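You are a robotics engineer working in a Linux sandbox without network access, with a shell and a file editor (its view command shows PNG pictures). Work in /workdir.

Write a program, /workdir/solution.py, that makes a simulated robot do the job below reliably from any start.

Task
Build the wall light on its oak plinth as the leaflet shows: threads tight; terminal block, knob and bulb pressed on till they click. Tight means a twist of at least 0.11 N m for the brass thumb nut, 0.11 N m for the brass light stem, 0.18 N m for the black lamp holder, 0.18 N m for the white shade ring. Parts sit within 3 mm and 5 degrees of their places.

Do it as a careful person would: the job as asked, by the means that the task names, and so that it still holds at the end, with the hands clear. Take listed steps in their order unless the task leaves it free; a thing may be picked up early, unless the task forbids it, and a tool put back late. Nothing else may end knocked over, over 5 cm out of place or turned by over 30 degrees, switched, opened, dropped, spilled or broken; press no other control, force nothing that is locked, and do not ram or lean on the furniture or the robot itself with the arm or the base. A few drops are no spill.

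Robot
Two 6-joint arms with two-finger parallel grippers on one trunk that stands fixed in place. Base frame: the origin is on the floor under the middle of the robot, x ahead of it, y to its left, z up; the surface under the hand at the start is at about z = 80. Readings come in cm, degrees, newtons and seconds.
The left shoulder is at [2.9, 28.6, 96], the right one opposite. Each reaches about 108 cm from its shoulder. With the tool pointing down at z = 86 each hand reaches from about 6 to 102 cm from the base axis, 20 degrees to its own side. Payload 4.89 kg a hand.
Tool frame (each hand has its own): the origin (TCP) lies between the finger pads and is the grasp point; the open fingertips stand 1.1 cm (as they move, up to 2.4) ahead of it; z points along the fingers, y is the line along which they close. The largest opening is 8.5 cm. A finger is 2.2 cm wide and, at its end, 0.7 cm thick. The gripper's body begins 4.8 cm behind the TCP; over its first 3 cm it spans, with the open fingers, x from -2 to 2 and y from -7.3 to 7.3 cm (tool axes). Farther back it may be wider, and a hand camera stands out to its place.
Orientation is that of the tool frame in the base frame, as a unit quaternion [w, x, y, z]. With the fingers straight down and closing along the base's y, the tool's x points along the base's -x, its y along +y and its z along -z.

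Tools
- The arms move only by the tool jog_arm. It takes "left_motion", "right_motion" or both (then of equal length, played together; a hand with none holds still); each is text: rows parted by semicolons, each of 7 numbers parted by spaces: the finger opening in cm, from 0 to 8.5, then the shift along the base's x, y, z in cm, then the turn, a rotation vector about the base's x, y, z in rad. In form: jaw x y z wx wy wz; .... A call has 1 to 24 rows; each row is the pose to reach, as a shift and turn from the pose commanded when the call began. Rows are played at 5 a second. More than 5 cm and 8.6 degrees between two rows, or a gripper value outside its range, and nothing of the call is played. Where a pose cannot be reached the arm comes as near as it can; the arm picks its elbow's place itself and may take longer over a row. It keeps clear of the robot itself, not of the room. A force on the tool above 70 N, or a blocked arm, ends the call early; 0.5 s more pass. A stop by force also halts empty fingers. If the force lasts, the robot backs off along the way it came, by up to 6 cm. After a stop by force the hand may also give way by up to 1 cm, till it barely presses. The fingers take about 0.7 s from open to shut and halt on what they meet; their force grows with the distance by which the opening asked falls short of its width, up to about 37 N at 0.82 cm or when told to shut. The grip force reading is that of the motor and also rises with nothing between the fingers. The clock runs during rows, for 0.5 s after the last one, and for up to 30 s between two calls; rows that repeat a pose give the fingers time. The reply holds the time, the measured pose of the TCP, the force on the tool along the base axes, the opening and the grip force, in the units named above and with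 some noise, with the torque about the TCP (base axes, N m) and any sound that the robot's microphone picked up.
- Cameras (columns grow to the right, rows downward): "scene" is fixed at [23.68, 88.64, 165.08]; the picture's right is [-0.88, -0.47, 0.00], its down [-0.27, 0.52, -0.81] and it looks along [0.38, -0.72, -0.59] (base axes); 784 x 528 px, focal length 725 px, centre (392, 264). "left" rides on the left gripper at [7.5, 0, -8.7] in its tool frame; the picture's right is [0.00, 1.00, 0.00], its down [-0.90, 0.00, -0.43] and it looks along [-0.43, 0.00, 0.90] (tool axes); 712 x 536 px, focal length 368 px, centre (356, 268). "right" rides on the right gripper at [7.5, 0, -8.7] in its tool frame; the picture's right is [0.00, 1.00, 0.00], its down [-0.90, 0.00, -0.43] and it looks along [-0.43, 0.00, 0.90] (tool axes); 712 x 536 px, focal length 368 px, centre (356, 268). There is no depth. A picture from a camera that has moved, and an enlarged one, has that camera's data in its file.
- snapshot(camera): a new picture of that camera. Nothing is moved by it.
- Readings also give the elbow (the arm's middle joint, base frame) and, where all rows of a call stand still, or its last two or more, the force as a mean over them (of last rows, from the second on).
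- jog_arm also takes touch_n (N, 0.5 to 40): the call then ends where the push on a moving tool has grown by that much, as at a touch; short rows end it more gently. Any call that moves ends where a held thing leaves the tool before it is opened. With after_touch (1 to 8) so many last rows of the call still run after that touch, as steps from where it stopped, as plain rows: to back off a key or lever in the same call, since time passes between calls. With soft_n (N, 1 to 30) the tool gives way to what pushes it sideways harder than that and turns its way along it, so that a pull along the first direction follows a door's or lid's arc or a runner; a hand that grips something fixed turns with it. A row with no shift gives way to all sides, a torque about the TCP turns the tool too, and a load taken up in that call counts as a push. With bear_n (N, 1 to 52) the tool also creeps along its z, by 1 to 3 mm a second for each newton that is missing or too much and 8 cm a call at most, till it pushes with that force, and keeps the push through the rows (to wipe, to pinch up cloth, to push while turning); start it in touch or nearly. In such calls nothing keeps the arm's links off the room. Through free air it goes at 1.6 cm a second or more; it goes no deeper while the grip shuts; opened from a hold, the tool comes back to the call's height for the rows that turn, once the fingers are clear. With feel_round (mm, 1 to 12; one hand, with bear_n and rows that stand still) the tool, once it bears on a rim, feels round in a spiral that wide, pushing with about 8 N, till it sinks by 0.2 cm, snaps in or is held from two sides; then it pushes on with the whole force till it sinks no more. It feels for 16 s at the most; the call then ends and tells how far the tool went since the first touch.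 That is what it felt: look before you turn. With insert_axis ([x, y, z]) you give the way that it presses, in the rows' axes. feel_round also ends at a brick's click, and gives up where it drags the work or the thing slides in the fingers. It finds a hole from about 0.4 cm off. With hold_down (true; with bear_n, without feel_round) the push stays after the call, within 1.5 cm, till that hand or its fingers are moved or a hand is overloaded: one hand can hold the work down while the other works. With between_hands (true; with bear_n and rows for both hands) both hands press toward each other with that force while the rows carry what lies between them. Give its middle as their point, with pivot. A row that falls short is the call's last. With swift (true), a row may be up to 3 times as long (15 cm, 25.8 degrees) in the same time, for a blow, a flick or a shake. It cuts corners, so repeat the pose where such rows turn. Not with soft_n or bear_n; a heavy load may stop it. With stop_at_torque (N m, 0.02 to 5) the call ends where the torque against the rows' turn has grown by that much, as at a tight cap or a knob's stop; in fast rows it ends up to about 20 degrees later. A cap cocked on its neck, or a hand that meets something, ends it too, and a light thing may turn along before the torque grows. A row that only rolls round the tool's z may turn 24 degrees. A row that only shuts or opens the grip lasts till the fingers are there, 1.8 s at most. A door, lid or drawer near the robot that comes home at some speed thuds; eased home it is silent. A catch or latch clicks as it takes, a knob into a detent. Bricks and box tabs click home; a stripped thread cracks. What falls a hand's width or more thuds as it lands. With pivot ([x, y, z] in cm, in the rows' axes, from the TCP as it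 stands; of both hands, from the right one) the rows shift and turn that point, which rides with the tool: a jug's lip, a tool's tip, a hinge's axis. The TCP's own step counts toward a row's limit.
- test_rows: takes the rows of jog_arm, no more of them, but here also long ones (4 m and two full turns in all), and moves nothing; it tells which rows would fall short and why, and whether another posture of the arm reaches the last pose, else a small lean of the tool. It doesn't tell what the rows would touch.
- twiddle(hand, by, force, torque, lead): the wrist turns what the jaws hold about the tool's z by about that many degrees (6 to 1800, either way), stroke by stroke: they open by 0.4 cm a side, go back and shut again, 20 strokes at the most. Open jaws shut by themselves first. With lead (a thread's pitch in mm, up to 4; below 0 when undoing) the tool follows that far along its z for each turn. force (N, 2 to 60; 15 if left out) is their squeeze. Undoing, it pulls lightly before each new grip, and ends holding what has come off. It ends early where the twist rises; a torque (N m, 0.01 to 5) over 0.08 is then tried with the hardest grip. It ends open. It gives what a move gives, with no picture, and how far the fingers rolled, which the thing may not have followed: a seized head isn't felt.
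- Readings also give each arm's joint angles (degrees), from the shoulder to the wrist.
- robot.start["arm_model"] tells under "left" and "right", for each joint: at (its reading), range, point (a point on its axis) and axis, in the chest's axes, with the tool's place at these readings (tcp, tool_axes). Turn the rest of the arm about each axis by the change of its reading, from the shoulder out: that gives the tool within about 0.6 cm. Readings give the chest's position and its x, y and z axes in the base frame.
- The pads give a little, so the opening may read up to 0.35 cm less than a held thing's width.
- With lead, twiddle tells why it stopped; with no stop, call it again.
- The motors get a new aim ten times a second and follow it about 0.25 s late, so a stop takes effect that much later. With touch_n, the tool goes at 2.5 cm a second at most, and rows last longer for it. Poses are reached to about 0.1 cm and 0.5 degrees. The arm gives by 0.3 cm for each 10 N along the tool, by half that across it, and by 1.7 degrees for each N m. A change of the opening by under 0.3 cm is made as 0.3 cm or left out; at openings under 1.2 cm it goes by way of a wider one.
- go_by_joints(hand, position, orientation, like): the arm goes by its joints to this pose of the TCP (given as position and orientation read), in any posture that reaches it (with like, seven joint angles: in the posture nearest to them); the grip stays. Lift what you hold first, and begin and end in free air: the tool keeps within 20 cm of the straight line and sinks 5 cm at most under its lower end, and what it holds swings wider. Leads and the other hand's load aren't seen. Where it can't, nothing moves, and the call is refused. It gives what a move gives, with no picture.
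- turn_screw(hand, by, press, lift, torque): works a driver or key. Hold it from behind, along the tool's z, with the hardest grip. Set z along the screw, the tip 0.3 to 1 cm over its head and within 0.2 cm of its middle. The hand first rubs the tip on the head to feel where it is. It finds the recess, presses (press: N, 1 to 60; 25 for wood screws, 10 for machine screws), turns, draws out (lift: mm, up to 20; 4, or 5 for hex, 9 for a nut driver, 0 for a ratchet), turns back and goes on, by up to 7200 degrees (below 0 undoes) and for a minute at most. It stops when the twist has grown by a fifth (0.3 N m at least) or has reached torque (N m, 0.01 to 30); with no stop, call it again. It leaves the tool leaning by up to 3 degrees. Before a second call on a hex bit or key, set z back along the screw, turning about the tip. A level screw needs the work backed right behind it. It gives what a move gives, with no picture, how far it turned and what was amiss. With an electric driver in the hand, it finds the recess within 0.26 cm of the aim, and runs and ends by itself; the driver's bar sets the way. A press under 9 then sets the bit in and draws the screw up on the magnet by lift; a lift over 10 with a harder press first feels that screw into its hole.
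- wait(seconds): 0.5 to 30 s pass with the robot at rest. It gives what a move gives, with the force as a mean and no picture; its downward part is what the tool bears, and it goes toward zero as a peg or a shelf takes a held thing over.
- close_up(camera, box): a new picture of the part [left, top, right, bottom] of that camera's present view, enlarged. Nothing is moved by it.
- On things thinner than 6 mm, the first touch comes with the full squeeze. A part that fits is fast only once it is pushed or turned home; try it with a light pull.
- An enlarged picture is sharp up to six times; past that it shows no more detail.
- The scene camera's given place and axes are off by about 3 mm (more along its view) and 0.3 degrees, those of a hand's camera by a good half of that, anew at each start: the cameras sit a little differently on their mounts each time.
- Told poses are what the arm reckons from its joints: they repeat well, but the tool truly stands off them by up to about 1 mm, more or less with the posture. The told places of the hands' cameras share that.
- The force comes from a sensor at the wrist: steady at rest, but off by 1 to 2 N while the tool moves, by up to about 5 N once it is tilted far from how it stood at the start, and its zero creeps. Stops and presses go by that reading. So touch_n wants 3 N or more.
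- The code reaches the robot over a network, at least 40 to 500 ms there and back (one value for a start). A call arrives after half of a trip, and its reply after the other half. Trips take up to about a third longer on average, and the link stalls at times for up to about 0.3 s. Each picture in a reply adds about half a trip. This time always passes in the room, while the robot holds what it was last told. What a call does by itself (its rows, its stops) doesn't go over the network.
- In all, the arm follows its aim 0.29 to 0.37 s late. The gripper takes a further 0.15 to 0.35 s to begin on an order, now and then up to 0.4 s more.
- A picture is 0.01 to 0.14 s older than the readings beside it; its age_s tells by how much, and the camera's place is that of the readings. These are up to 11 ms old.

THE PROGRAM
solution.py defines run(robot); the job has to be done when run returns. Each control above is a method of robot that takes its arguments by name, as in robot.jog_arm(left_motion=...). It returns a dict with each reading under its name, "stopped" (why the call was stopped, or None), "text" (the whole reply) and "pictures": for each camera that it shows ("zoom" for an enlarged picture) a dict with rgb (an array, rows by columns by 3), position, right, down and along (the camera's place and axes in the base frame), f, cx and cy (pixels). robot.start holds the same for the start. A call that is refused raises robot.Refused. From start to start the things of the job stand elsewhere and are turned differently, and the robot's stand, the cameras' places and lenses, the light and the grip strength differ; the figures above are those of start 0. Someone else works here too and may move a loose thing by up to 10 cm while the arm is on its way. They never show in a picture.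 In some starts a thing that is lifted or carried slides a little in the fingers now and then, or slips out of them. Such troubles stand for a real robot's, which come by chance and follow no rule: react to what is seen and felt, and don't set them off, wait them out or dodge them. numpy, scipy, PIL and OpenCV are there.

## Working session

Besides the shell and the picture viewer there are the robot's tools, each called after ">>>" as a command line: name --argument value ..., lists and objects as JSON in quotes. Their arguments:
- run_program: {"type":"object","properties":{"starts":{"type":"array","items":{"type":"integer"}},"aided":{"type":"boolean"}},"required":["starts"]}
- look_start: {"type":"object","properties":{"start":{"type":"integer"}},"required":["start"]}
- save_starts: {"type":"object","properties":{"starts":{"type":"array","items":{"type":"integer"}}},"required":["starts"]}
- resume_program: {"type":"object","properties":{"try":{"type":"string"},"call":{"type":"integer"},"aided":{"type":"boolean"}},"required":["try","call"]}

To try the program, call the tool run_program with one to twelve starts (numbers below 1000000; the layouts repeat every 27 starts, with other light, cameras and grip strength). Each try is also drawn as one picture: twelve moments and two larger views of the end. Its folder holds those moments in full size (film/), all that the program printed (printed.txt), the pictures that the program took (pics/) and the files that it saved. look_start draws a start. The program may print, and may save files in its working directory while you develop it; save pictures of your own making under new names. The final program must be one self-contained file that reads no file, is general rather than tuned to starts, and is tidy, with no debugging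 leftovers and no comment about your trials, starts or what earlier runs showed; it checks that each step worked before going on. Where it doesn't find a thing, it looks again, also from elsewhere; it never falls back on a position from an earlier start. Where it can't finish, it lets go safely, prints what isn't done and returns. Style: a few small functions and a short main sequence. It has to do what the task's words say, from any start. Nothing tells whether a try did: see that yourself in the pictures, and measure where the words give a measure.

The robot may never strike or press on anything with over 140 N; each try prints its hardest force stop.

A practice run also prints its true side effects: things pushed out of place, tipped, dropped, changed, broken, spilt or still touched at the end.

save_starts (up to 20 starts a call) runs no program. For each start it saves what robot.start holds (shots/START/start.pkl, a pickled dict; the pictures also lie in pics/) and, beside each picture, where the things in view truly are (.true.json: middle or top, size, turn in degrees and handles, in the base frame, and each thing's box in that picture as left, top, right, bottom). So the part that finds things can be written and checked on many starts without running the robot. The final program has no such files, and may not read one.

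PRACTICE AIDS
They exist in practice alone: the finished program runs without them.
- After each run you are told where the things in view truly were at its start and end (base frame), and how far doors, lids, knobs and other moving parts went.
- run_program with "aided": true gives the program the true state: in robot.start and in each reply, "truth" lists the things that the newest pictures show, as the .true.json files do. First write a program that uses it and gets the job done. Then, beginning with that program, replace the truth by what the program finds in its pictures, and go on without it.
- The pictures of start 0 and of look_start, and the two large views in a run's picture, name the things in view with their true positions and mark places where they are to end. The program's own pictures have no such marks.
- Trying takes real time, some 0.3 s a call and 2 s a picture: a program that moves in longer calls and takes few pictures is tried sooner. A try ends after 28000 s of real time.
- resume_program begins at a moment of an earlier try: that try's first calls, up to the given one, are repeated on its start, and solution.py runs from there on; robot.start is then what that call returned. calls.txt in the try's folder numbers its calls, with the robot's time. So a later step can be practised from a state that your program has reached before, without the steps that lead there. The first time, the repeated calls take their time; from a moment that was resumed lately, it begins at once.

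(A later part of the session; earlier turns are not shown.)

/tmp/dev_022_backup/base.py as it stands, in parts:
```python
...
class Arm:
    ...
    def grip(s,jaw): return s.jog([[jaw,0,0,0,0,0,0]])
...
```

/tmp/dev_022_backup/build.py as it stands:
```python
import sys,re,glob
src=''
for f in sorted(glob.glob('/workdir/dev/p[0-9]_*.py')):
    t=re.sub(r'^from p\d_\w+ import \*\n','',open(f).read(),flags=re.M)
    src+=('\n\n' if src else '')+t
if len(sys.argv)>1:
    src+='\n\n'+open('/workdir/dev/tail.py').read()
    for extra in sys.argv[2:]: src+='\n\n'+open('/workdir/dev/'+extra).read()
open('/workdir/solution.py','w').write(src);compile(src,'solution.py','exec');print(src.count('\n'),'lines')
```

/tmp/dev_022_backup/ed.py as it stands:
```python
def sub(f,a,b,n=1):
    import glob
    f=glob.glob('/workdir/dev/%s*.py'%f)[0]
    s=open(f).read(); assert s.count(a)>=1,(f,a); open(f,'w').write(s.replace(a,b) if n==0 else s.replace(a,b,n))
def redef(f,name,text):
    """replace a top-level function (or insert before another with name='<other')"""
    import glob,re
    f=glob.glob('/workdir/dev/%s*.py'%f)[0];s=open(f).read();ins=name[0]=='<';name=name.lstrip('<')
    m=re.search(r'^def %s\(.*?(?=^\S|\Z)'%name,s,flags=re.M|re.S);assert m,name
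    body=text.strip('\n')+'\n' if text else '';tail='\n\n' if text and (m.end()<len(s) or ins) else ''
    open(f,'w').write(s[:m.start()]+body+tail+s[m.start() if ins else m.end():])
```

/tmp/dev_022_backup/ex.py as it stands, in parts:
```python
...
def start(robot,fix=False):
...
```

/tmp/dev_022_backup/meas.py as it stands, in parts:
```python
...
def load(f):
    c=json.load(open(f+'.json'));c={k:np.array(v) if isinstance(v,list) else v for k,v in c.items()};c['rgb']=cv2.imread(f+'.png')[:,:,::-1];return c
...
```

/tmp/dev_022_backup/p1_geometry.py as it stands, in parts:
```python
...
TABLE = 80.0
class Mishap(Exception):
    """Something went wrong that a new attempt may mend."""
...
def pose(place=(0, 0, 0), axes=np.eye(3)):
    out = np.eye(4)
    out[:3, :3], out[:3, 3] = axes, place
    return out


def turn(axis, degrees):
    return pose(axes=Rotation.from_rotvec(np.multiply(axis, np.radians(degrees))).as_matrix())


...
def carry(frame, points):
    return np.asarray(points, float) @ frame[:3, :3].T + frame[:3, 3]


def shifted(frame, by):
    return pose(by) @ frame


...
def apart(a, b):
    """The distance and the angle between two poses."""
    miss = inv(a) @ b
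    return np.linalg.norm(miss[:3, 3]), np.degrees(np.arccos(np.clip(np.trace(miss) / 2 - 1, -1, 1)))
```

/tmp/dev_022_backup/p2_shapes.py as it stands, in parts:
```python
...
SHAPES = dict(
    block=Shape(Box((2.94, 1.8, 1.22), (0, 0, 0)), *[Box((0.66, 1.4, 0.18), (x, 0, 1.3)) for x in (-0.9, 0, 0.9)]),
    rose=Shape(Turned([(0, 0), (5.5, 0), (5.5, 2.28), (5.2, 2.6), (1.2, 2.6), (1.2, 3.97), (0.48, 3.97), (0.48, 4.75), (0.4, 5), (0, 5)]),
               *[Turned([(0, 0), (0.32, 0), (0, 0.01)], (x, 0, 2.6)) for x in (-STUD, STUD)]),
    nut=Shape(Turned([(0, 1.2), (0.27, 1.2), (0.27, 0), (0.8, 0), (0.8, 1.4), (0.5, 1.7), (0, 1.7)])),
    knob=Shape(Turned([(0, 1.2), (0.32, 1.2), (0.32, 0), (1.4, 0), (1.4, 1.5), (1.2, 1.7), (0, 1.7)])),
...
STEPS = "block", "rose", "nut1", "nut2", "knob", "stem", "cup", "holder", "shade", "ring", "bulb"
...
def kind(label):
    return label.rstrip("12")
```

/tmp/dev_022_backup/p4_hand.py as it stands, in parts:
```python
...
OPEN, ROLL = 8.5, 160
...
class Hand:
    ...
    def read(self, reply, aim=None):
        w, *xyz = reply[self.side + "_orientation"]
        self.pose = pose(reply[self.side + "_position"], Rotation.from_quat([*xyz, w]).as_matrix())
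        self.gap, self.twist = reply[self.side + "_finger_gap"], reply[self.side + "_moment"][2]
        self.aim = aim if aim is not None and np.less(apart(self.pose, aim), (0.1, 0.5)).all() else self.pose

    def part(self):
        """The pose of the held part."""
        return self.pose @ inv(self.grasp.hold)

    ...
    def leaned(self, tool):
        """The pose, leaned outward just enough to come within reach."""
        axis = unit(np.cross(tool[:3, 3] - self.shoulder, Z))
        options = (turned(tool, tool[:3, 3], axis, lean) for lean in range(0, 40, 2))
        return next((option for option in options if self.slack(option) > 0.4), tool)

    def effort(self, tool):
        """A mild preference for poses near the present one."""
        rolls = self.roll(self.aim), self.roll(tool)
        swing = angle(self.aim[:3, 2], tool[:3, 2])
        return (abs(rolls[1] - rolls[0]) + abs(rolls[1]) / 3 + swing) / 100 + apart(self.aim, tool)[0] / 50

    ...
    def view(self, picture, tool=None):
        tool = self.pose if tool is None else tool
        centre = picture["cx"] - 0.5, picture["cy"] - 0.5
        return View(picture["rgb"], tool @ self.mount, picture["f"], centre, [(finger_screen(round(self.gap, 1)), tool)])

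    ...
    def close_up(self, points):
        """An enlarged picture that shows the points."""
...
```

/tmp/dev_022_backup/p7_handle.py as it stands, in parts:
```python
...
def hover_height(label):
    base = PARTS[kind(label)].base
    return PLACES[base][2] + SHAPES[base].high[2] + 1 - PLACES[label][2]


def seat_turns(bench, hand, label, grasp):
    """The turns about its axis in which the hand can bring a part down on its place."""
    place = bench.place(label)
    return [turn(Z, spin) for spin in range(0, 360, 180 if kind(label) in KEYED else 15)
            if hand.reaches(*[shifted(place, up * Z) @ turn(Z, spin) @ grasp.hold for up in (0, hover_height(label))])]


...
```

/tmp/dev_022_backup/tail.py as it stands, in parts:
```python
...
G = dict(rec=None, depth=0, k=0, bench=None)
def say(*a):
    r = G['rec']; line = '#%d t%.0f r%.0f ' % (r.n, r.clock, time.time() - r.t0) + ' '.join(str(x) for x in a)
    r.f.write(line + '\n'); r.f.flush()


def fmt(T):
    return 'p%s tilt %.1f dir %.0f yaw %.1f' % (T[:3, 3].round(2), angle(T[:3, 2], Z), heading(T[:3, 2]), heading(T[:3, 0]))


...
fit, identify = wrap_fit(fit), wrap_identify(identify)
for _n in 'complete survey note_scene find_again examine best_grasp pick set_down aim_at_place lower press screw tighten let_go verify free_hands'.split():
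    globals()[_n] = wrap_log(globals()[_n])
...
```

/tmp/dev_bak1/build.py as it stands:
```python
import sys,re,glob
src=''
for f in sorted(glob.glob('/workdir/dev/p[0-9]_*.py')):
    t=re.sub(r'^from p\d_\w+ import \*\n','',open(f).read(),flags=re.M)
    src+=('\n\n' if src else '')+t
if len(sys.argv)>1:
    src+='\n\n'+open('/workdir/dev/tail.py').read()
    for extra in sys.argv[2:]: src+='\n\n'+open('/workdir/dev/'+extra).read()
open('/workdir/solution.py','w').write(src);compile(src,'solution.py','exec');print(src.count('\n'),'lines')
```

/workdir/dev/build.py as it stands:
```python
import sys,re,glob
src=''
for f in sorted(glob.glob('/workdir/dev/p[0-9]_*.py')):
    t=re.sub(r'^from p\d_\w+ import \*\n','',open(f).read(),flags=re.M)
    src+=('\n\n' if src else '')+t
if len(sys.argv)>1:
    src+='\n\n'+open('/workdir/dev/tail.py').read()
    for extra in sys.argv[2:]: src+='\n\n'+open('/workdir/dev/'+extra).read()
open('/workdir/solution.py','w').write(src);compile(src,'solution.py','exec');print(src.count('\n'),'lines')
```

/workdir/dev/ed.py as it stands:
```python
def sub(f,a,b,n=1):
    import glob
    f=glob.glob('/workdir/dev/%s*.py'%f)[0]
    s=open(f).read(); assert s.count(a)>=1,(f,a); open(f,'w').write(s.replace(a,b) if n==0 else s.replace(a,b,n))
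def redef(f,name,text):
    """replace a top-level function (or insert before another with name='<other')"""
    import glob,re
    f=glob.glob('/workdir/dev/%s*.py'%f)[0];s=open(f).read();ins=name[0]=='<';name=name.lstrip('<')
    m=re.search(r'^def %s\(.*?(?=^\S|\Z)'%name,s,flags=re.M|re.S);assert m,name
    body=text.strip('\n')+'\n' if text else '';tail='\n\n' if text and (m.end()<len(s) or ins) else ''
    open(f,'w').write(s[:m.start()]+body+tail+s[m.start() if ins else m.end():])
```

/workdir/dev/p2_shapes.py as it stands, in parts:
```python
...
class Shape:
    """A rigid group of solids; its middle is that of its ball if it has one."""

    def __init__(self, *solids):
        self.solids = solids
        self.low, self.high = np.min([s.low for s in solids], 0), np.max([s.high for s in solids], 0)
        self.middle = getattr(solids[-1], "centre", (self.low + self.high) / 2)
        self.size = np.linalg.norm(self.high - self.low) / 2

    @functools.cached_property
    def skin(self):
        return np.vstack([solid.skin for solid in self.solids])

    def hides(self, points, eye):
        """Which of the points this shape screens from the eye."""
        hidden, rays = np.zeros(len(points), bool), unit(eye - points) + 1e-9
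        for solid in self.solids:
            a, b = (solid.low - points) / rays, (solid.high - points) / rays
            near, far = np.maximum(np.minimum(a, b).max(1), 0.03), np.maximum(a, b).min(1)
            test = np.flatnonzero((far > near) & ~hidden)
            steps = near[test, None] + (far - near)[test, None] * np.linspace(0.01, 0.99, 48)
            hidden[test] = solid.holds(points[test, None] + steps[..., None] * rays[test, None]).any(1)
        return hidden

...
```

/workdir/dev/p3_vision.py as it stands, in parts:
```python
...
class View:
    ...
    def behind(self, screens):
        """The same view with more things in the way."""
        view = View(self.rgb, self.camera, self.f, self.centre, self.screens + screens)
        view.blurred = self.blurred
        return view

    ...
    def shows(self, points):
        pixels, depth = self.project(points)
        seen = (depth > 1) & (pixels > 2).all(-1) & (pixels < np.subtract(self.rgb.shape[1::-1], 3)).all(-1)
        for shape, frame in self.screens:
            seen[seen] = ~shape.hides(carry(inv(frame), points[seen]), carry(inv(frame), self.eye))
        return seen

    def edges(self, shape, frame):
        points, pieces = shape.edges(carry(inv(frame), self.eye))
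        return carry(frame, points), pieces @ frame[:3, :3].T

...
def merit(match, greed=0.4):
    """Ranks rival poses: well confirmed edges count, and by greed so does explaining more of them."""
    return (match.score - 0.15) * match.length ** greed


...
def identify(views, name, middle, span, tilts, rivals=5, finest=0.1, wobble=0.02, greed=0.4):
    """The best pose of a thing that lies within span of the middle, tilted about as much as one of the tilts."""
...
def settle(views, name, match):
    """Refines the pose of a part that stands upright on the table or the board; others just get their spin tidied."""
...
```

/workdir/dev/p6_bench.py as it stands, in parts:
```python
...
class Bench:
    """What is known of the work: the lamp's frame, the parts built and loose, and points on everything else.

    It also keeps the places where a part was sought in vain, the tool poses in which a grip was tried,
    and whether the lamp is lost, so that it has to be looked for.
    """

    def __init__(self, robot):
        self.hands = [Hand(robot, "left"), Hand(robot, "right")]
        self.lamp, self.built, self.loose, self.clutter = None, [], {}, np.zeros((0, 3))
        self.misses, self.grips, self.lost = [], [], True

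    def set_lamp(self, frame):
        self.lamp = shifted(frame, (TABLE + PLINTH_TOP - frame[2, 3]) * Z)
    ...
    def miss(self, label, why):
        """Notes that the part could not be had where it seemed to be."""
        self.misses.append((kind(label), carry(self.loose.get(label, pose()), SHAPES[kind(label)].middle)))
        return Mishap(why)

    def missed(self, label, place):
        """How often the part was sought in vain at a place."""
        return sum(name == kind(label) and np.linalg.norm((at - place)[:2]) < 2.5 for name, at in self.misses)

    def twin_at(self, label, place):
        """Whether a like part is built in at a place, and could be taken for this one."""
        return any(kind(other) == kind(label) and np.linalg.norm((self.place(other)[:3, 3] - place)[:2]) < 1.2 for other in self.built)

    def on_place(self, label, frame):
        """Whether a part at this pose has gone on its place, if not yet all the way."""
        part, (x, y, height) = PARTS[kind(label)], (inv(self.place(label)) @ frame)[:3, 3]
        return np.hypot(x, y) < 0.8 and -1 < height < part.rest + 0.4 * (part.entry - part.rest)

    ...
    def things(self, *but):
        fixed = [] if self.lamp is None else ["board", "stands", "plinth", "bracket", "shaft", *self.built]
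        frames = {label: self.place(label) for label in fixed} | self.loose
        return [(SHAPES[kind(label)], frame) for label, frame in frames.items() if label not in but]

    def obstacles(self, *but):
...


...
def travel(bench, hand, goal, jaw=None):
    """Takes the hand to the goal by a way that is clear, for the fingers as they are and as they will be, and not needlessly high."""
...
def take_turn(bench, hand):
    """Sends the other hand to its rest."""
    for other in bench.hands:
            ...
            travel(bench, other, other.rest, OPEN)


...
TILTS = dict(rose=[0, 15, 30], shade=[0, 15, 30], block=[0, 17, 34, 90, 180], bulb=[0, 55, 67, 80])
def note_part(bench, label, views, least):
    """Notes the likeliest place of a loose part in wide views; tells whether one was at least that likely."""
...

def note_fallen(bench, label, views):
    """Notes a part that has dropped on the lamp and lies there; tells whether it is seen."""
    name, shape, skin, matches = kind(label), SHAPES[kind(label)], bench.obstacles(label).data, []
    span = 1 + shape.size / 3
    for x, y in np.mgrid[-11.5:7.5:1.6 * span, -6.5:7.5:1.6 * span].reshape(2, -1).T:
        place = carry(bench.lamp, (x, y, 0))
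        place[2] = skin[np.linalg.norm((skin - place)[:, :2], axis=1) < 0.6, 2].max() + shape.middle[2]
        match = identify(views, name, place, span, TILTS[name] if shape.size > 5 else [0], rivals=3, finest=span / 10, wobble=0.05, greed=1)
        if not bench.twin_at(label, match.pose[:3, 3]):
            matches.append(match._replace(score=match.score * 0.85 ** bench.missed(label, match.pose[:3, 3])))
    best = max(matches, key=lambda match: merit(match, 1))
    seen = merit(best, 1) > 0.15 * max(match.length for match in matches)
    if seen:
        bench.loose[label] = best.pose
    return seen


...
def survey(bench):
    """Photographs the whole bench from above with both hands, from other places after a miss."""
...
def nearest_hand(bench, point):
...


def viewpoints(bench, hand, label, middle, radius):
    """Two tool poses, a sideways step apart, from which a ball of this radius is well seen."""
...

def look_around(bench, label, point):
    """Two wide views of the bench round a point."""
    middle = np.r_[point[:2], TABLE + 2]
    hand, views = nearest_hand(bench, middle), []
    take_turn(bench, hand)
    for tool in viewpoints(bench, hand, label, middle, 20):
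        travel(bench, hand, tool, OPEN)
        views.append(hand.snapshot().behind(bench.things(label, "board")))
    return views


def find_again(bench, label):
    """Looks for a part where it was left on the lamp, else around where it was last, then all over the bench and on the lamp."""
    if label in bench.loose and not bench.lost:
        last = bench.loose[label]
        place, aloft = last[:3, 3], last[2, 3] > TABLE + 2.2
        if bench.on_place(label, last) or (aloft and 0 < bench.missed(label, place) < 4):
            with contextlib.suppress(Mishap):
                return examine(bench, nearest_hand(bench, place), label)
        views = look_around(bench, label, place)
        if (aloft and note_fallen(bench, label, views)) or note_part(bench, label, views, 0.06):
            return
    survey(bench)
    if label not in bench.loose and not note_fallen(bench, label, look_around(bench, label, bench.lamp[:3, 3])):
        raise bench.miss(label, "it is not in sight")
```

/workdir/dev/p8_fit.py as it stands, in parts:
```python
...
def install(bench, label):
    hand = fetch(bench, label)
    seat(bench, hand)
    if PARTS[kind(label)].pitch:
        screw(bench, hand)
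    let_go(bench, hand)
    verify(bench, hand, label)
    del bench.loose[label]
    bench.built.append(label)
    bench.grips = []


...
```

```bash
cd /workdir; ls runs/026_start290 runs/026_start290/ov | head -80; grep -v "^  #" runs/026_start281/log.txt | grep -v TEST | sed -n '/complete knob/,/complete stem/p' | cut -c1-190
```

```text
runs/026_start290:
calls.txt
film
film.png
log.txt
ov
pics
printed.txt
solution.py
state0002.pkl
survey134.pkl
survey198.pkl
survey262.pkl
survey333.pkl
survey404.pkl
survey481.pkl
survey54.pkl
survey545.pkl
survey628.pkl

runs/026_start290/ov:
001_0001_calibrate_pads.jpg
001_0001_calibrate_pads.pkl
002_0002_calibrate_pads.jpg
002_0002_calibrate_pads.pkl
003_0062_identify_block.jpg
003_0062_identify_block.pkl
004_0140_identify_block.jpg
004_0140_identify_block.pkl
005_0204_identify_block.jpg
005_0204_identify_block.pkl
006_0268_identify_block.jpg
006_0268_identify_block.pkl
007_0275_identify_block.jpg
007_0275_identify_block.pkl
008_0341_identify_block.jpg
008_0341_identify_block.pkl
009_0348_identify_block.jpg
009_0348_identify_block.pkl
010_0410_identify_block.jpg
010_0410_identify_block.pkl
011_0422_identify_block.jpg
011_0422_identify_block.pkl
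012_0489_identify_block.jpg
012_0489_identify_block.pkl
013_0552_identify_block.jpg
013_0552_identify_block.pkl
014_0564_identify_block.jpg
014_0564_identify_block.pkl
015_0570_identify_block.jpg
015_0570_identify_block.pkl
016_0634_identify_block.jpg
016_0634_identify_block.pkl
017_0640_identify_block.jpg
017_0640_identify_block.pkl
018_0653_identify_block.jpg
018_0653_identify_block.pkl
#255 t501 r1271 > complete knob
#255 t501 r1271 > examine right knob
#263 t514 r1293 identify 27 knob score 0.37 len 27.7 p[ 63.69 -19.72  79.77] tilt 3.4 dir 156 yaw -120.5 mid [ 63.64 -19.7   80.62]
#263 t514 r1293 ! examine it is not where it was seen
#263 t514 r1293 > free_hands
#263 t514 r1293 > find_again knob
#269 t523 r1309 > examine right knob
#275 t530 r1322 identify 28 knob score 0.31 len 29.0 p[ 79.11 -28.68  81.19] tilt 94.4 dir -90 yaw 89.8 mid [ 79.11 -29.52  81.13]
#275 t530 r1322 ! examine it is not where it was seen
#275 t530 r1322 > free_hands
#275 t530 r1322 > find_again knob
#282 t542 r1340 > examine right knob
#288 t551 r1354 identify 29 knob score 0.21 len 38.8 p[ 97.31 -18.01  81.06] tilt 23.6 dir 74 yaw 59.7 mid [ 97.4  -17.68  81.84]
#288 t551 r1354 ! examine it is not where it was seen
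#288 t551 r1354 > free_hands
#288 t551 r1354 > find_again knob
#295 t564 r1372 > survey
#347 t633 r1482 > note_scene
#347 t633 r1488 lamp p[81.27 12.35 83.1 ] tilt 0.0 dir 0 yaw 89.9 clutter 30145
#347 t633 r1488    shade p[ 85.54 -11.54  80.67] tilt 0.0 dir 0 yaw 0.0 mid [ 85.5 -11.5  82.2]
#347 t633 r1488    cup p[74.77 37.72 80.94] tilt 7.2 dir 58 yaw -0.3 mid [74.8 37.8 81.6]
#347 t633 r1488    stem p[70.13 17.47 81.57] tilt 87.6 dir 53 yaw 58.1 mid [72.1 20.1 81.7]
#347 t633 r1488    holder p[69.67 -2.07 80.49] tilt 1.5 dir -12 yaw 0.0 mid [69.7 -2.1 82.7]
#347 t633 r1488    bulb p[ 59.54 -13.38  80.76] tilt 66.8 dir 44 yaw 46.8 mid [ 62.3 -10.7  82.4]
#347 t633 r1488    ring p[ 63.66 -19.66  80.22] tilt 2.2 dir -118 yaw -0.0 mid [ 63.7 -19.7  80.8]
#347 t633 r1488    knob p[70.17 11.16 80.86] tilt 1.1 dir 71 yaw -0.0 mid [70.2 11.2 81.7]
#347 t633 r1489 > examine left knob
#355 t653 r1512 identify 30 knob score 0.69 len 41.4 p[70.32 11.12 80.86] tilt 0.3 dir -166 yaw -0.0 mid [70.31 11.12 81.71]
#355 t653 r1512 fit 31 settle knob score 0.68 len 41.4 p[70.3  11.12 80.89] tilt 0.0 dir 0 yaw -0.0 moved [-0.01 -0.   -0.01] 0.0 deg
#355 t653 r1512 seen p[70.3  11.12 80.89] tilt 0.0 dir 0 yaw -0.0
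#355 t653 r1512 > pick knob
#355 t653 r1512 > best_grasp knob
#355 t653 r1513 grasp left incline 0 width 2.8 shallow False open 4.4 direct True
#360 t664 r1530 > aim_at_place left
#366 t672 r1548 fit 32 check_hold knob score 0.73 len 18.8 p[81.33  3.6  85.58] tilt 0.3 dir 158 yaw -60.0 moved [ 0.03 -0.05 -0.02] 0.5 deg
#366 t672 r1548 fit 33 check_hold knob score 0.73 len 18.8 p[81.34  3.6  85.57] tilt 0.4 dir 159 yaw -60.0 moved [ 0.04 -0.05 -0.02] 0.5 deg
#366 t672 r1548 fit 34 aim_at_place shaft score 0.74 len 19.6 p[81.2   3.74 83.08] tilt 0.0 dir 0 yaw 89.9 moved [-0.06  0.12 -0.02] 0.0 deg
#366 t672 r1548 > lower left
#369 t679 r1569 < lower None height 0.02 off [-0.    0.02]
#369 t679 r1569 > press left
#370 t681 r1576 < press True height -0.17 off [-0.04 -0.01]
#370 t681 r1576 > let_go left
#372 t685 r1584 > verify left knob
#373 t685 r1586 fit 35 verify knob score 0.76 len 20.6 p[81.2   3.72 83.38] tilt 0.3 dir 151 yaw 89.9 moved [-0.01 -0.01 -0.07] 0.3 deg
#373 t685 r1586 > complete stem
```

```bash
cd /workdir; python3 dev/lg.py 026 290 62 84 | cut -c1-260; ls runs/026_start290/pics | head -60 | tr '\n' ' '
```

```text
#62 t82 r161 identify 3 block score 0.64 len 71.2 p[66.15  1.05 80.7 ] tilt 20.6 dir -173 yaw -2.2 mid [65.89  1.02 81.39]
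#62 t82 r162 seen p[66.15  1.05 80.7 ] tilt 20.6 dir -173 yaw -2.2
#62 t82 r162 > pick block
#62 t82 r162 > best_grasp block
#62 t82 r162 grasp left incline 0 width 1.8 shallow False open 3.4000000000000004 direct True
  #64 t87 l n11 [3.40 -4.65 -1.37 -1.01 -0.05 -0.36 0.49]  -> p[64.3, 0.9, 85.73] tilt20.5 j6 25 gap3.41 g0 F[0.3, 1.7, -0.3] M[-0.22, -0.02, -0.08]  
  #65 t89 l n6 [3.40 0.83 0.10 -2.23 0.00 0.00 0.00] {touch_n: 6} -> p[65.15, 0.9, 83.49] tilt20.5 j6 24 gap3.41 g0 F[-0.8, 1.4, 0.1] M[-0.18, -0.13, -0.06]  
  #66 t90 l n1 [0.00 0.00 0.00 0.00 0.00 0.00 0.00]  -> p[65.15, 0.9, 83.5] tilt20.5 j6 24 gap1.80 g33 F[-0.8, 1.2, 0.3] M[-0.17, -0.11, -0.07]  
  #67 t92 l n4 [0.00 -0.83 -0.10 2.29 0.00 0.00 0.00]  -> p[64.27, 0.86, 85.84] tilt20.5 j6 25 gap1.80 g33 F[0.0, 1.9, -0.2] M[-0.23, -0.03, -0.11]  
#67 t92 r173 > aim_at_place left
  #69 t97 l n17 [0.00 16.71 -7.94 7.08 0.25 0.28 -1.52]  -> p[81.03, -7.11, 92.87] tilt2.2 j6 -65 gap1.80 g33 F[-0.7, 0.3, 0.4] M[-0.05, -0.12, 0.0]  
  #72 t100 l n4 [0.00 -0.01 4.50 -2.00 0.02 0.03 -0.00]  -> p[80.99, -2.59, 90.93] tilt0.4 j6 -68 gap0.00 g27 F[-0.3, 0.0, 0.3] M[0.0, -0.05, 0.0] stopped in row 4 (left hand): the held thing left the tool 
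#72 t100 r194 ! aim_at_place it slipped out of the fingers
#72 t100 r194 > free_hands
#72 t100 r194 > let_go left
  #73 t101 l n1 [2.80 0.00 0.00 0.00 0.00 0.00 0.00]  -> p[80.99, -2.6, 90.94] tilt0.4 j6 -68 gap2.81 g0 F[-0.2, -0.2, 0.6] M[0.02, -0.04, -0.01]  
  #74 t103 l n4 [2.80 -0.01 0.01 2.38 0.00 0.00 0.00]  -> p[80.98, -2.6, 93.29] tilt0.4 j6 -68 gap2.81 g0 F[-0.1, 0.1, -0.3] M[-0.01, -0.01, -0.01]  
#74 t103 r197 > find_again block
  #76 t108 l n18 [8.50 -42.98 52.58 20.69 -0.00 0.01 1.57]  -> p[37.96, 49.95, 114.01] tilt0.3 j6 -38 gap8.52 g0 F[-0.7, -0.2, 0.5] M[0.03, -0.1, -0.01]  
  #78 t112 r n16 [8.50 37.61 44.70 -8.50 0.00 0.00 0.00]  -> p[75.56, -5.28, 105.48] tilt0.2 j6 18 gap8.52 g0 F[-0.5, -0.9, -0.2] M[0.13, -0.08, 0.0]  
  #81 t114 r n4 [8.50 0.00 5.40 0.00 0.00 0.00 0.00]  -> p[75.61, 0.15, 105.48] tilt0.2 j6 22 gap8.52 g0 F[-0.3, -1.0, -0.3] M[0.15, -0.05, 0.0]  
#82 t114 r229 > survey
  #84 t128 r n17 [8.50 -37.61 -50.10 8.50 0.00 0.00 0.00]  -> p[37.97, -49.97, 113.96] tilt0.2 j6 -38 gap8.52 g0 F[0.0, 0.1, -0.3] M[-0.01, 0.01, 0.01]  
000_left.json 000_left.png 000_right.json 000_right.png 000_scene.json 000_scene.png 001_zoom.json 001_zoom.png 002_zoom.json 002_zoom.png 008_left.json 008_left.png 011_left.json 011_left.png 015_left.json 015_left.png 018_left.json 018_left.png 021_left.json 021_left.png 025_left.json 025_left.png 028_left.json 028_left.png 031_left.json 031_left.png 038_right.json 038_right.png 041_right.json 041_right.png 045_right.json 045_right.png 048_right.json 048_right.png 051_right.json 051_right.png 055_right.json 055_right.png 058_right.json 058_right.png 061_right.json 061_right.png 068_zoom.json 068_zoom.png 072_zoom.json 072_zoom.png 082_zoom.json 082_zoom.png 093_right.json 093_right.png 097_right.json 097_right.png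 104_left.json 104_left.png 107_left.json 107_left.png 110_left.json 110_left.png 114_left.json 114_left.png 
```

```bash
cd /workdir; ls runs/026_start290/pics | grep png | sed -n 18,32p | tr '\n' ' '; sed -n 76,84p runs/026_start290/calls.txt | cut -c1-150
```

```text
051_right.png 055_right.png 058_right.png 061_right.png 068_zoom.png 072_zoom.png 082_zoom.png 093_right.png 097_right.png 104_left.png 107_left.png 110_left.png 114_left.png 117_left.png 120_left.png 76 107.6 s jog_arm
77 108.1 s test_rows
78 112.1 s jog_arm
79 112.1 s snapshot
80 112.5 s test_rows
81 114.0 s jog_arm
82 114.0 s snapshot
83 123.7 s test_rows
84 127.8 s jog_arm
```

```bash
cd /workdir; python3 - <<'E'
import cv2,numpy as np
a=[cv2.imread('runs/026_start290/pics/%s.png'%n) for n in ('093_right','097_right')]
cv2.imwrite('/tmp/a.png',np.vstack([np.hstack(a),np.hstack([cv2.resize(x[100:300,220:486],(712,536),interpolation=cv2.INTER_CUBIC) for x in a])]))
E
```

```text
(no output)
```

View /tmp/a.png

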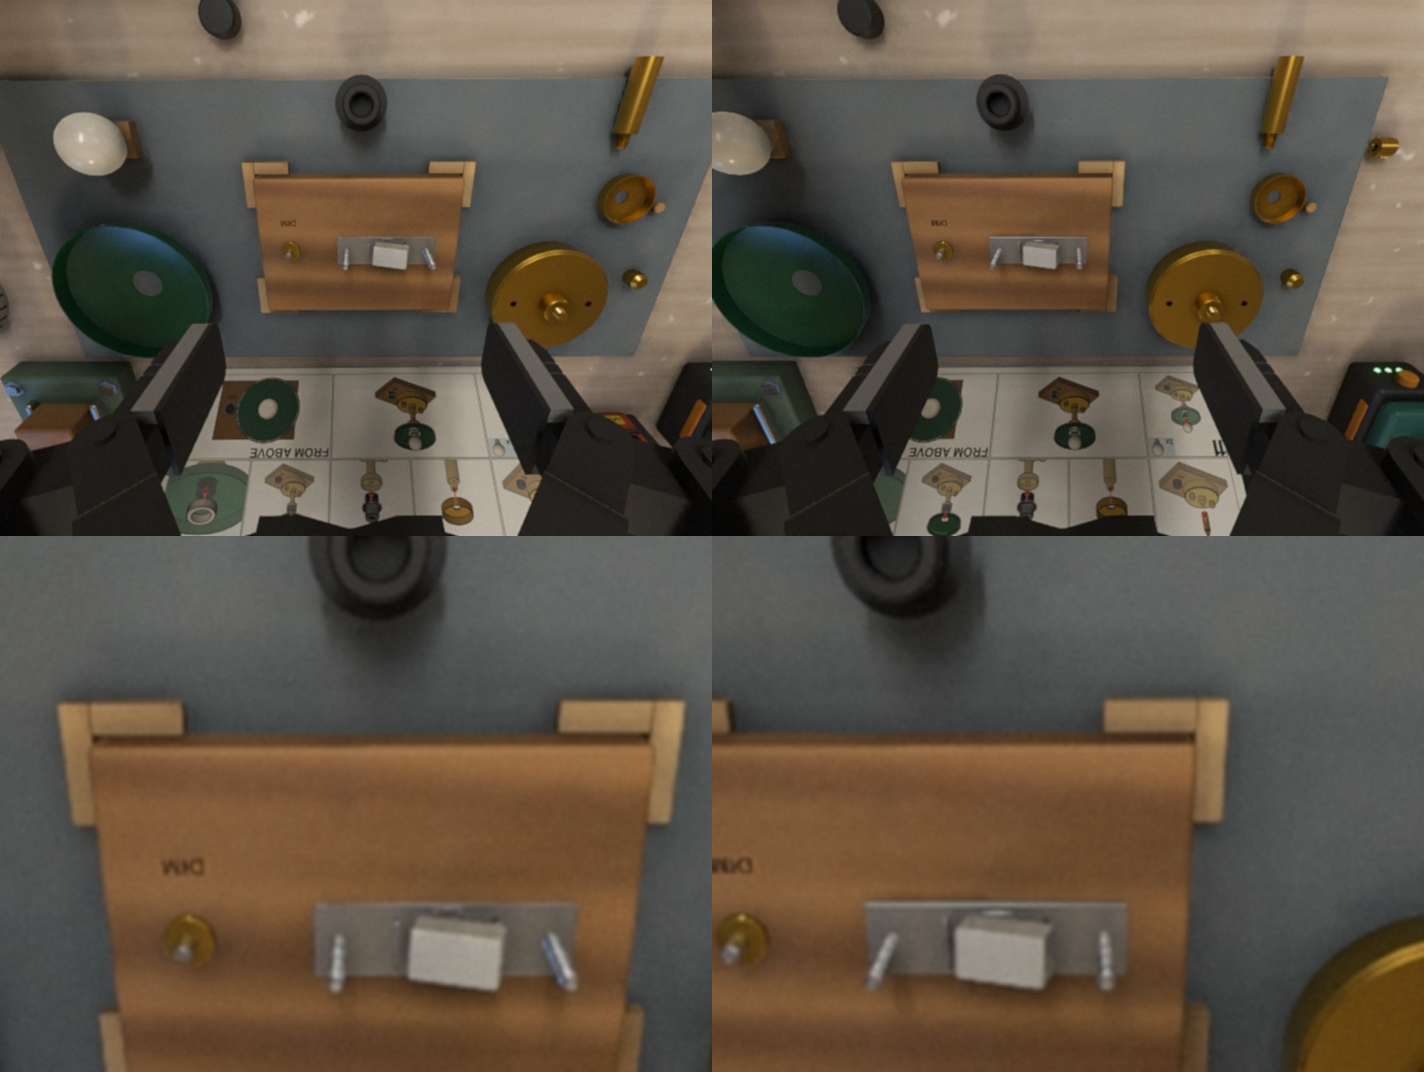

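```bash
cd /workdir/dev; mkdir -p old/v026; cp p?_*.py old/v026/; df -h /workdir | tail -1; free -g | head -2; PYTHONPATH=.:$PYTHONPATH python3 - <<'E'
from ed import *
sub('p6_','''    It also keeps the places where a part was sought in vain, the tool poses in which a grip was tried,
    and whether the lamp is lost, so that it has to be looked for.
''','''    It also keeps the places where a part was sought in vain, the tool poses in which a grip was tried,
    whether the lamp is lost, so that it has to be looked for, and whether a part may have fallen on it.
''')
sub('p6_','self.misses, self.grips, self.lost = [], [], True','self.misses, self.grips, self.lost, self.fallen = [], [], True, False')
sub('p8_','    bench.grips = []\n','    bench.grips, bench.fallen = [], False\n')
redef('p6_','note_fallen','')
redef('p6_','examine','''
def look(bench, hand, label, middles, radius):
    """For each of some balls of this radius, two enlarged pictures taken a sideways step apart."""
    middle, rows = np.mean(middles, 0), []
    take_turn(bench, hand)
    for tool in viewpoints(bench, hand, label, middle, max(radius, np.linalg.norm(middles - middle, axis=1).max())):
        travel(bench, hand, tool, OPEN)
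        outline = (radius + 1.3) * np.array([X, -X, Y, -Y]) @ (hand.pose @ hand.mount)[:3, :3].T
        rows.append([hand.close_up(at + outline).behind(bench.things(label, "board")) for at in middles])
    return list(zip(*rows))


def recognise(bench, views, label, middle, span):
    """The part's best match around the middle; None if that is weak, mostly hidden, or a like part that is built in."""
    name = kind(label)
    match = identify(views, name, middle, span, TILTS.get(name, range(0, 181, 15)), greed=1 if name == "bulb" else 0.4)
    in_sight = max(view.shows(view.edges(SHAPES[name], match.pose)[0]).mean() for view in views)
    sound = match.score > (0.5 if name == "nut" else 0.4) and in_sight > 0.5 and not bench.twin_at(label, match.pose[:3, 3])
    return match if sound else None


def examine(bench, hand, label, last=False):
    """Measures a loose part's pose from close by, and once more if it lay off the middle of the pictures."""
    name, shape = kind(label), SHAPES[kind(label)]
    middle = carry(bench.loose[label], shape.middle)
    views, = look(bench, hand, label, [middle], shape.radius)
    match = recognise(bench, views, label, middle, 1.5 if name == "stem" else 1.1)
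    if match is None:
        raise bench.miss(label, "it is not where it was seen")
    bench.loose[label] = settle(views, name, match)
    if np.linalg.norm(carry(match.pose, shape.middle) - middle) > 1.5 and not last:
        examine(bench, hand, label, last=True)


def resting_places(bench, label, step):
    """Places for a part's middle: on its own place, and all over the lamp at this spacing."""
    shape, skin = SHAPES[kind(label)], bench.obstacles(label).data
    places = carry(bench.lamp, np.mgrid[-11:7.5:step, -6:7.5:step, :1].reshape(3, -1).T)
    for place in places:
        tops = [skin[np.linalg.norm((skin - place - off)[:, :2], axis=1) < 0.5, 2].max() for off in (X, -X, Y, -Y, 0 * Z)]
        place[2] = np.median(tops) + min(shape.middle[2], shape.high[0])
    return np.vstack([places, carry(bench.place(label), shape.middle + 0.5 * Z)])


def note_fallen(bench, label):
    """Searches the lamp, patch by patch, for a part that has dropped on it; tells whether it is seen."""
    radius, best, found = SHAPES[kind(label)].radius, 0, None
    span = 1.6 + radius / 3
    places = resting_places(bench, label, 1.6 * span)
    pairs = look(bench, nearest_hand(bench, bench.lamp[:3, 3]), label, places, radius + span - 1)
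    for place in places:
        match = recognise(bench, pairs.pop(0), label, place, span)
        worth = 0 if match is None else merit(match) * 0.8 ** bench.missed(label, match.pose[:3, 3])
        if worth > best:
            best, found = worth, match.pose
    if found is not None:
        bench.loose[label] = found
    return found is not None
''')
redef('p6_','look_around','''
def note_nearby(bench, label, point):
    """Searches the bench round a point for a loose part; tells whether it is seen."""
    middle = np.r_[point[:2], TABLE + 2]
    views, = look(bench, nearest_hand(bench, middle), label, [middle], 21)
    return note_part(bench, label, views, 0.06)
''')
redef('p6_','find_again','''
def find_again(bench, label):
    """Looks for a part where it was left on the lamp, else around where it was last, then on the lamp and all over the bench."""
    if label in bench.loose and not bench.lost:
        last = bench.loose[label]
        place, misses = last[:3, 3], bench.missed(label, last[:3, 3])
        over_lamp = place[2] > TABLE + 2.2 and np.linalg.norm((place - bench.place("shaft")[:3, 3] / 3 - bench.lamp[:3, 3] * 2 / 3)[:2]) < 14
        bench.fallen |= over_lamp
        if bench.on_place(label, last) or (over_lamp and 0 < misses < 4):
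            with contextlib.suppress(Mishap):
                return examine(bench, nearest_hand(bench, place), label)
        if not (bench.fallen and misses) and note_nearby(bench, label, place):
            return
        if bench.fallen and note_fallen(bench, label):
            return
    survey(bench)
    if label not in bench.loose and not note_fallen(bench, label):
        raise bench.miss(label, "it is not in sight")
''')
sub('p6_','''np.linalg.norm((place - bench.place("shaft")[:3, 3] / 3 - bench.lamp[:3, 3] * 2 / 3)[:2]) < 14''','''np.linalg.norm((place - carry(bench.lamp, SHAPES["plinth"].middle))[:2]) < 14''')
sub('p2_','''    def hides(self, points, eye):''','''    @functools.cached_property
    def radius(self):
        return np.linalg.norm(self.skin - self.middle, axis=1).max()

    def hides(self, points, eye):''')
E
sed -n '/^def viewpoints/,$p' p6_bench.py
```

```text
/dev/vda        252G   17G   65G  21% /
               total        used        free      shared  buff/cache   available
Mem:               3           0           3           0           0           3
def viewpoints(bench, hand, label, middle, radius):
    """Two tool poses, a sideways step apart, from which a ball of this radius is well seen."""
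    obstacles, screens, options = bench.obstacles(label), bench.things(label, "board", "bracket", "shaft"), []
    marks = middle + 0.6 * radius * np.array([X, -X, Y, -Y, 0 * Z])
    turn_round = 130 * sum(missed == kind(label) for missed, _ in bench.misses)
    for yaw, tilt, extra in itertools.product(range(0, 360, 30), (0, 20, 45), (0, 5)):
        distance = radius + 3.5 + extra
        tool = pose(middle) @ turn(Z, yaw) @ turn(Y, tilt) @ DOWN @ pose((0.4 * distance - 4, 0, -distance))
        pair = [hand.leaned(tool @ pose((0, side, 0))) for side in (-2.7, 2.7)]
        if hand.reaches(*pair):
            wish = 1 - np.cos(np.radians(yaw - turn_round))
            options.append((hand.effort(tool) / 2 + wish + tilt / 20 + extra / 4, pair))
    best, choice = 100, None
    for cost, pair in sorted(options, key=lambda option: option[0]):
        if cost < best:
            cost += sum(crowding(obstacles, hand, tool, OPEN) + 8 * (1 - hand.view(hand.whole, tool).behind(screens).shows(marks).mean()) for tool in pair)
            best, choice = min((best, choice), (cost, pair), key=lambda option: option[0])
    if choice is None:
        raise Mishap("there is no room to look at it")
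    return choice


def look(bench, hand, label, middles, radius):
    """For each of some balls of this radius, two enlarged pictures taken a sideways step apart."""
    middle, rows = np.mean(middles, 0), []
    take_turn(bench, hand)
    for tool in viewpoints(bench, hand, label, middle, max(radius, np.linalg.norm(middles - middle, axis=1).max())):
        travel(bench, hand, tool, OPEN)
        outline = (radius + 1.3) * np.array([X, -X, Y, -Y]) @ (hand.pose @ hand.mount)[:3, :3].T
        rows.append([hand.close_up(at + outline).behind(bench.things(label, "board")) for at in middles])
    return list(zip(*rows))


def recognise(bench, views, label, middle, span):
    """The part's best match around the middle; None if that is weak, mostly hidden, or a like part that is built in."""
    name = kind(label)
    match = identify(views, name, middle, span, TILTS.get(name, range(0, 181, 15)), greed=1 if name == "bulb" else 0.4)
    in_sight = max(view.shows(view.edges(SHAPES[name], match.pose)[0]).mean() for view in views)
    sound = match.score > (0.5 if name == "nut" else 0.4) and in_sight > 0.5 and not bench.twin_at(label, match.pose[:3, 3])
    return match if sound else None


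def examine(bench, hand, label, last=False):
    """Measures a loose part's pose from close by, and once more if it lay off the middle of the pictures."""
    name, shape = kind(label), SHAPES[kind(label)]
    middle = carry(bench.loose[label], shape.middle)
    views, = look(bench, hand, label, [middle], shape.radius)
    match = recognise(bench, views, label, middle, 1.5 if name == "stem" else 1.1)
    if match is None:
        raise bench.miss(label, "it is not where it was seen")
    bench.loose[label] = settle(views, name, match)
    if np.linalg.norm(carry(match.pose, shape.middle) - middle) > 1.5 and not last:
        examine(bench, hand, label, last=True)


def resting_places(bench, label, step):
    """Places for a part's middle: on its own place, and all over the lamp at this spacing."""
    shape, skin = SHAPES[kind(label)], bench.obstacles(label).data
    places = carry(bench.lamp, np.mgrid[-11:7.5:step, -6:7.5:step, :1].reshape(3, -1).T)
    for place in places:
        tops = [skin[np.linalg.norm((skin - place - off)[:, :2], axis=1) < 0.5, 2].max() for off in (X, -X, Y, -Y, 0 * Z)]
        place[2] = np.median(tops) + min(shape.middle[2], shape.high[0])
    return np.vstack([places, carry(bench.place(label), shape.middle + 0.5 * Z)])


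def note_fallen(bench, label):
    """Searches the lamp, patch by patch, for a part that has dropped on it; tells whether it is seen."""
    radius, best, found = SHAPES[kind(label)].radius, 0, None
    span = 1.6 + radius / 3
    places = resting_places(bench, label, 1.6 * span)
    pairs = look(bench, nearest_hand(bench, bench.lamp[:3, 3]), label, places, radius + span - 1)
    for place in places:
        match = recognise(bench, pairs.pop(0), label, place, span)
        worth = 0 if match is None else merit(match) * 0.8 ** bench.missed(label, match.pose[:3, 3])
        if worth > best:
            best, found = worth, match.pose
    if found is not None:
        bench.loose[label] = found
    return found is not None


def note_nearby(bench, label, point):
    """Searches the bench round a point for a loose part; tells whether it is seen."""
    middle = np.r_[point[:2], TABLE + 2]
    views, = look(bench, nearest_hand(bench, middle), label, [middle], 21)
    return note_part(bench, label, views, 0.06)


def find_again(bench, label):
    """Looks for a part where it was left on the lamp, else around where it was last, then on the lamp and all over the bench."""
    if label in bench.loose and not bench.lost:
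        last = bench.loose[label]
        place, misses = last[:3, 3], bench.missed(label, last[:3, 3])
        over_lamp = place[2] > TABLE + 2.2 and np.linalg.norm((place - carry(bench.lamp, SHAPES["plinth"].middle))[:2]) < 14
        bench.fallen |= over_lamp
        if bench.on_place(label, last) or (over_lamp and 0 < misses < 4):
            with contextlib.suppress(Mishap):
                return examine(bench, nearest_hand(bench, place), label)
        if not (bench.fallen and misses) and note_nearby(bench, label, place):
            return
        if bench.fallen and note_fallen(bench, label):
            return
    survey(bench)
    if label not in bench.loose and not note_fallen(bench, label):
        raise bench.miss(label, "it is not in sight")
```

```bash
cd /workdir; sed -i "s/'complete survey note_scene find_again /'complete survey note_scene find_again note_fallen note_nearby /" dev/tail.py
for s in 256 258 259 267; do grep -m1 calibrate runs/025_start$s/log.txt | cut -c1-110; done
cat > dev/x_drop3.py <<'E'
PLANS = {}
DROPS, SCANS = {}, {}
_aim, _complete, _fallen = aim_at_place, complete, note_fallen


class Enough(Exception):
    pass


def complete(bench, label):
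    if label == 'block':
        x = bench.hands[0].robot.start['left_position'][0]
        DROPS.update(next((dict(v) for k, v in PLANS.items() if abs(k - x) < 0.06), {}))
        say('! plan', DROPS); G['plan'] = bool(DROPS)
    if G['plan'] and not any(DROPS.values()): return False
    try: return _complete(bench, label)
    except Enough: return False


def note_fallen(bench, label):
    SCANS[label] = SCANS.get(label, 0) + 1
    if SCANS[label] > 3: raise Enough
    r = _fallen(bench, label); say('! note_fallen', r, fmt(bench.loose.get(label, pose()))); return r


def aim_at_place(bench, hand):
    label = hand.held
    if DROPS.get(label, 0) == 0: return _aim(bench, hand)
    DROPS[label] -= 1
    rng = np.random.default_rng(int(hand.whole['rgb'].sum()) + G['rec'].n)
    spin = min(seat_turns(bench, hand, label, hand.grasp), key=lambda s: hand.effort(bench.place(label) @ s @ hand.grasp.hold))
    t, r = rng.uniform(np.pi / 2, 1.5 * np.pi), rng.uniform(0.5, 4.5)
    up = hover_height(label) + 0.3 + r / 2
    travel(bench, hand, hand.leaned(shifted(bench.place(label) @ spin @ hand.grasp.hold, [r * np.cos(t), r * np.sin(t), up])))
    say('! DROP', label, fmt(hand.part()))
    hand.held = None
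    hand.grip(hand.grasp.width + 1.5); hand.grip(hand.grasp.width + 1.5); hand.grip(0)
    hand.held = label
    raise Mishap('dropped on purpose')
E
```

```text
#1 t0 r1 fit 1 calibrate None score 0.83 len 18.2 p[ 54.97  28.13 108.28] tilt 180.0 dir 0 yaw 180.0 moved [-0
#1 t0 r2 fit 1 calibrate None score 0.86 len 18.1 p[ 62.92  40.67 113.38] tilt 179.8 dir -45 yaw 179.8 moved [
#1 t0 r2 fit 1 calibrate None score 0.65 len 18.2 p[ 53.27  17.66 107.59] tilt 179.9 dir 0 yaw 180.0 moved [0.
#1 t0 r1 fit 1 calibrate None score 0.76 len 18.4 p[ 56.88  20.78 114.04] tilt 179.8 dir -45 yaw -180.0 moved 
```

```bash
cd /workdir; python3 - <<'E'
s=open('dev/x_drop3.py').read()
s=s.replace("PLANS = {}","PLANS = {28.13: dict(nut1=1, nut2=1, knob=1), 40.67: dict(block=1, nut2=1, stem=1), 17.66: dict(block=1, rose=1, knob=1), 16.4: dict(nut1=1)}")
s=s.replace("['left_position'][0]","['left_position'][1]").replace("< 0.06","< 0.4")
open('dev/x_drop3.py','w').write(s)
E
python3 dev/build.py dev x_drop3.py; cd dev; PYTHONPATH=.:$PYTHONPATH python3 - <<'E'
from p8_fit import *
import pickle
class R: pass
b=Bench.__new__(Bench)
b.lamp,b.built,b.loose,b.clutter,b.misses,_=pickle.load(open('/workdir/runs/026_start290/state0002.pkl','rb'))
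b.lamp=pose((81,-2.6,83.1))@turn(Z,90); b.clutter=np.zeros((0,3))
np.set_printoptions(linewidth=200,precision=1,suppress=True)
for i,l in enumerate(STEPS):
    b.built=list(STEPS[:i]); r=SHAPES[kind(l)].radius; span=1.6+r/3
    p=resting_places(b,l,1.6*span); print(l,round(r,1),round(span,1),len(p),np.unique(p[:,2].round(0)),np.linalg.norm(p-p.mean(0),axis=1).max().round(1))
E
```

```text
1553 lines
block 1.9 2.2 25 [84.] 10.5
rose 6.0 3.6 13 [86. 87.] 10.6
nut1 1.2 2.0 31 [84. 86. 87. 88.] 10.4
nut2 1.2 2.0 31 [84. 86. 87. 88.] 10.3
knob 1.6 2.1 25 [84. 85. 87. 88.] 10.3
stem 3.5 2.8 21 [82. 83. 84. 87. 91.] 11.2
cup 2.3 2.4 21 [84. 86. 88. 94.] 9.7
holder 2.6 2.5 21 [85. 87. 88. 95. 96.] 10.3
shade 7.4 4.1 10 [85. 89. 97.] 11.1
ring 2.2 2.3 21 [84. 96. 97. 98. 99.] 13.0
bulb 4.2 3.0 13 [ 85.  98.  99. 101.] 13.0
```

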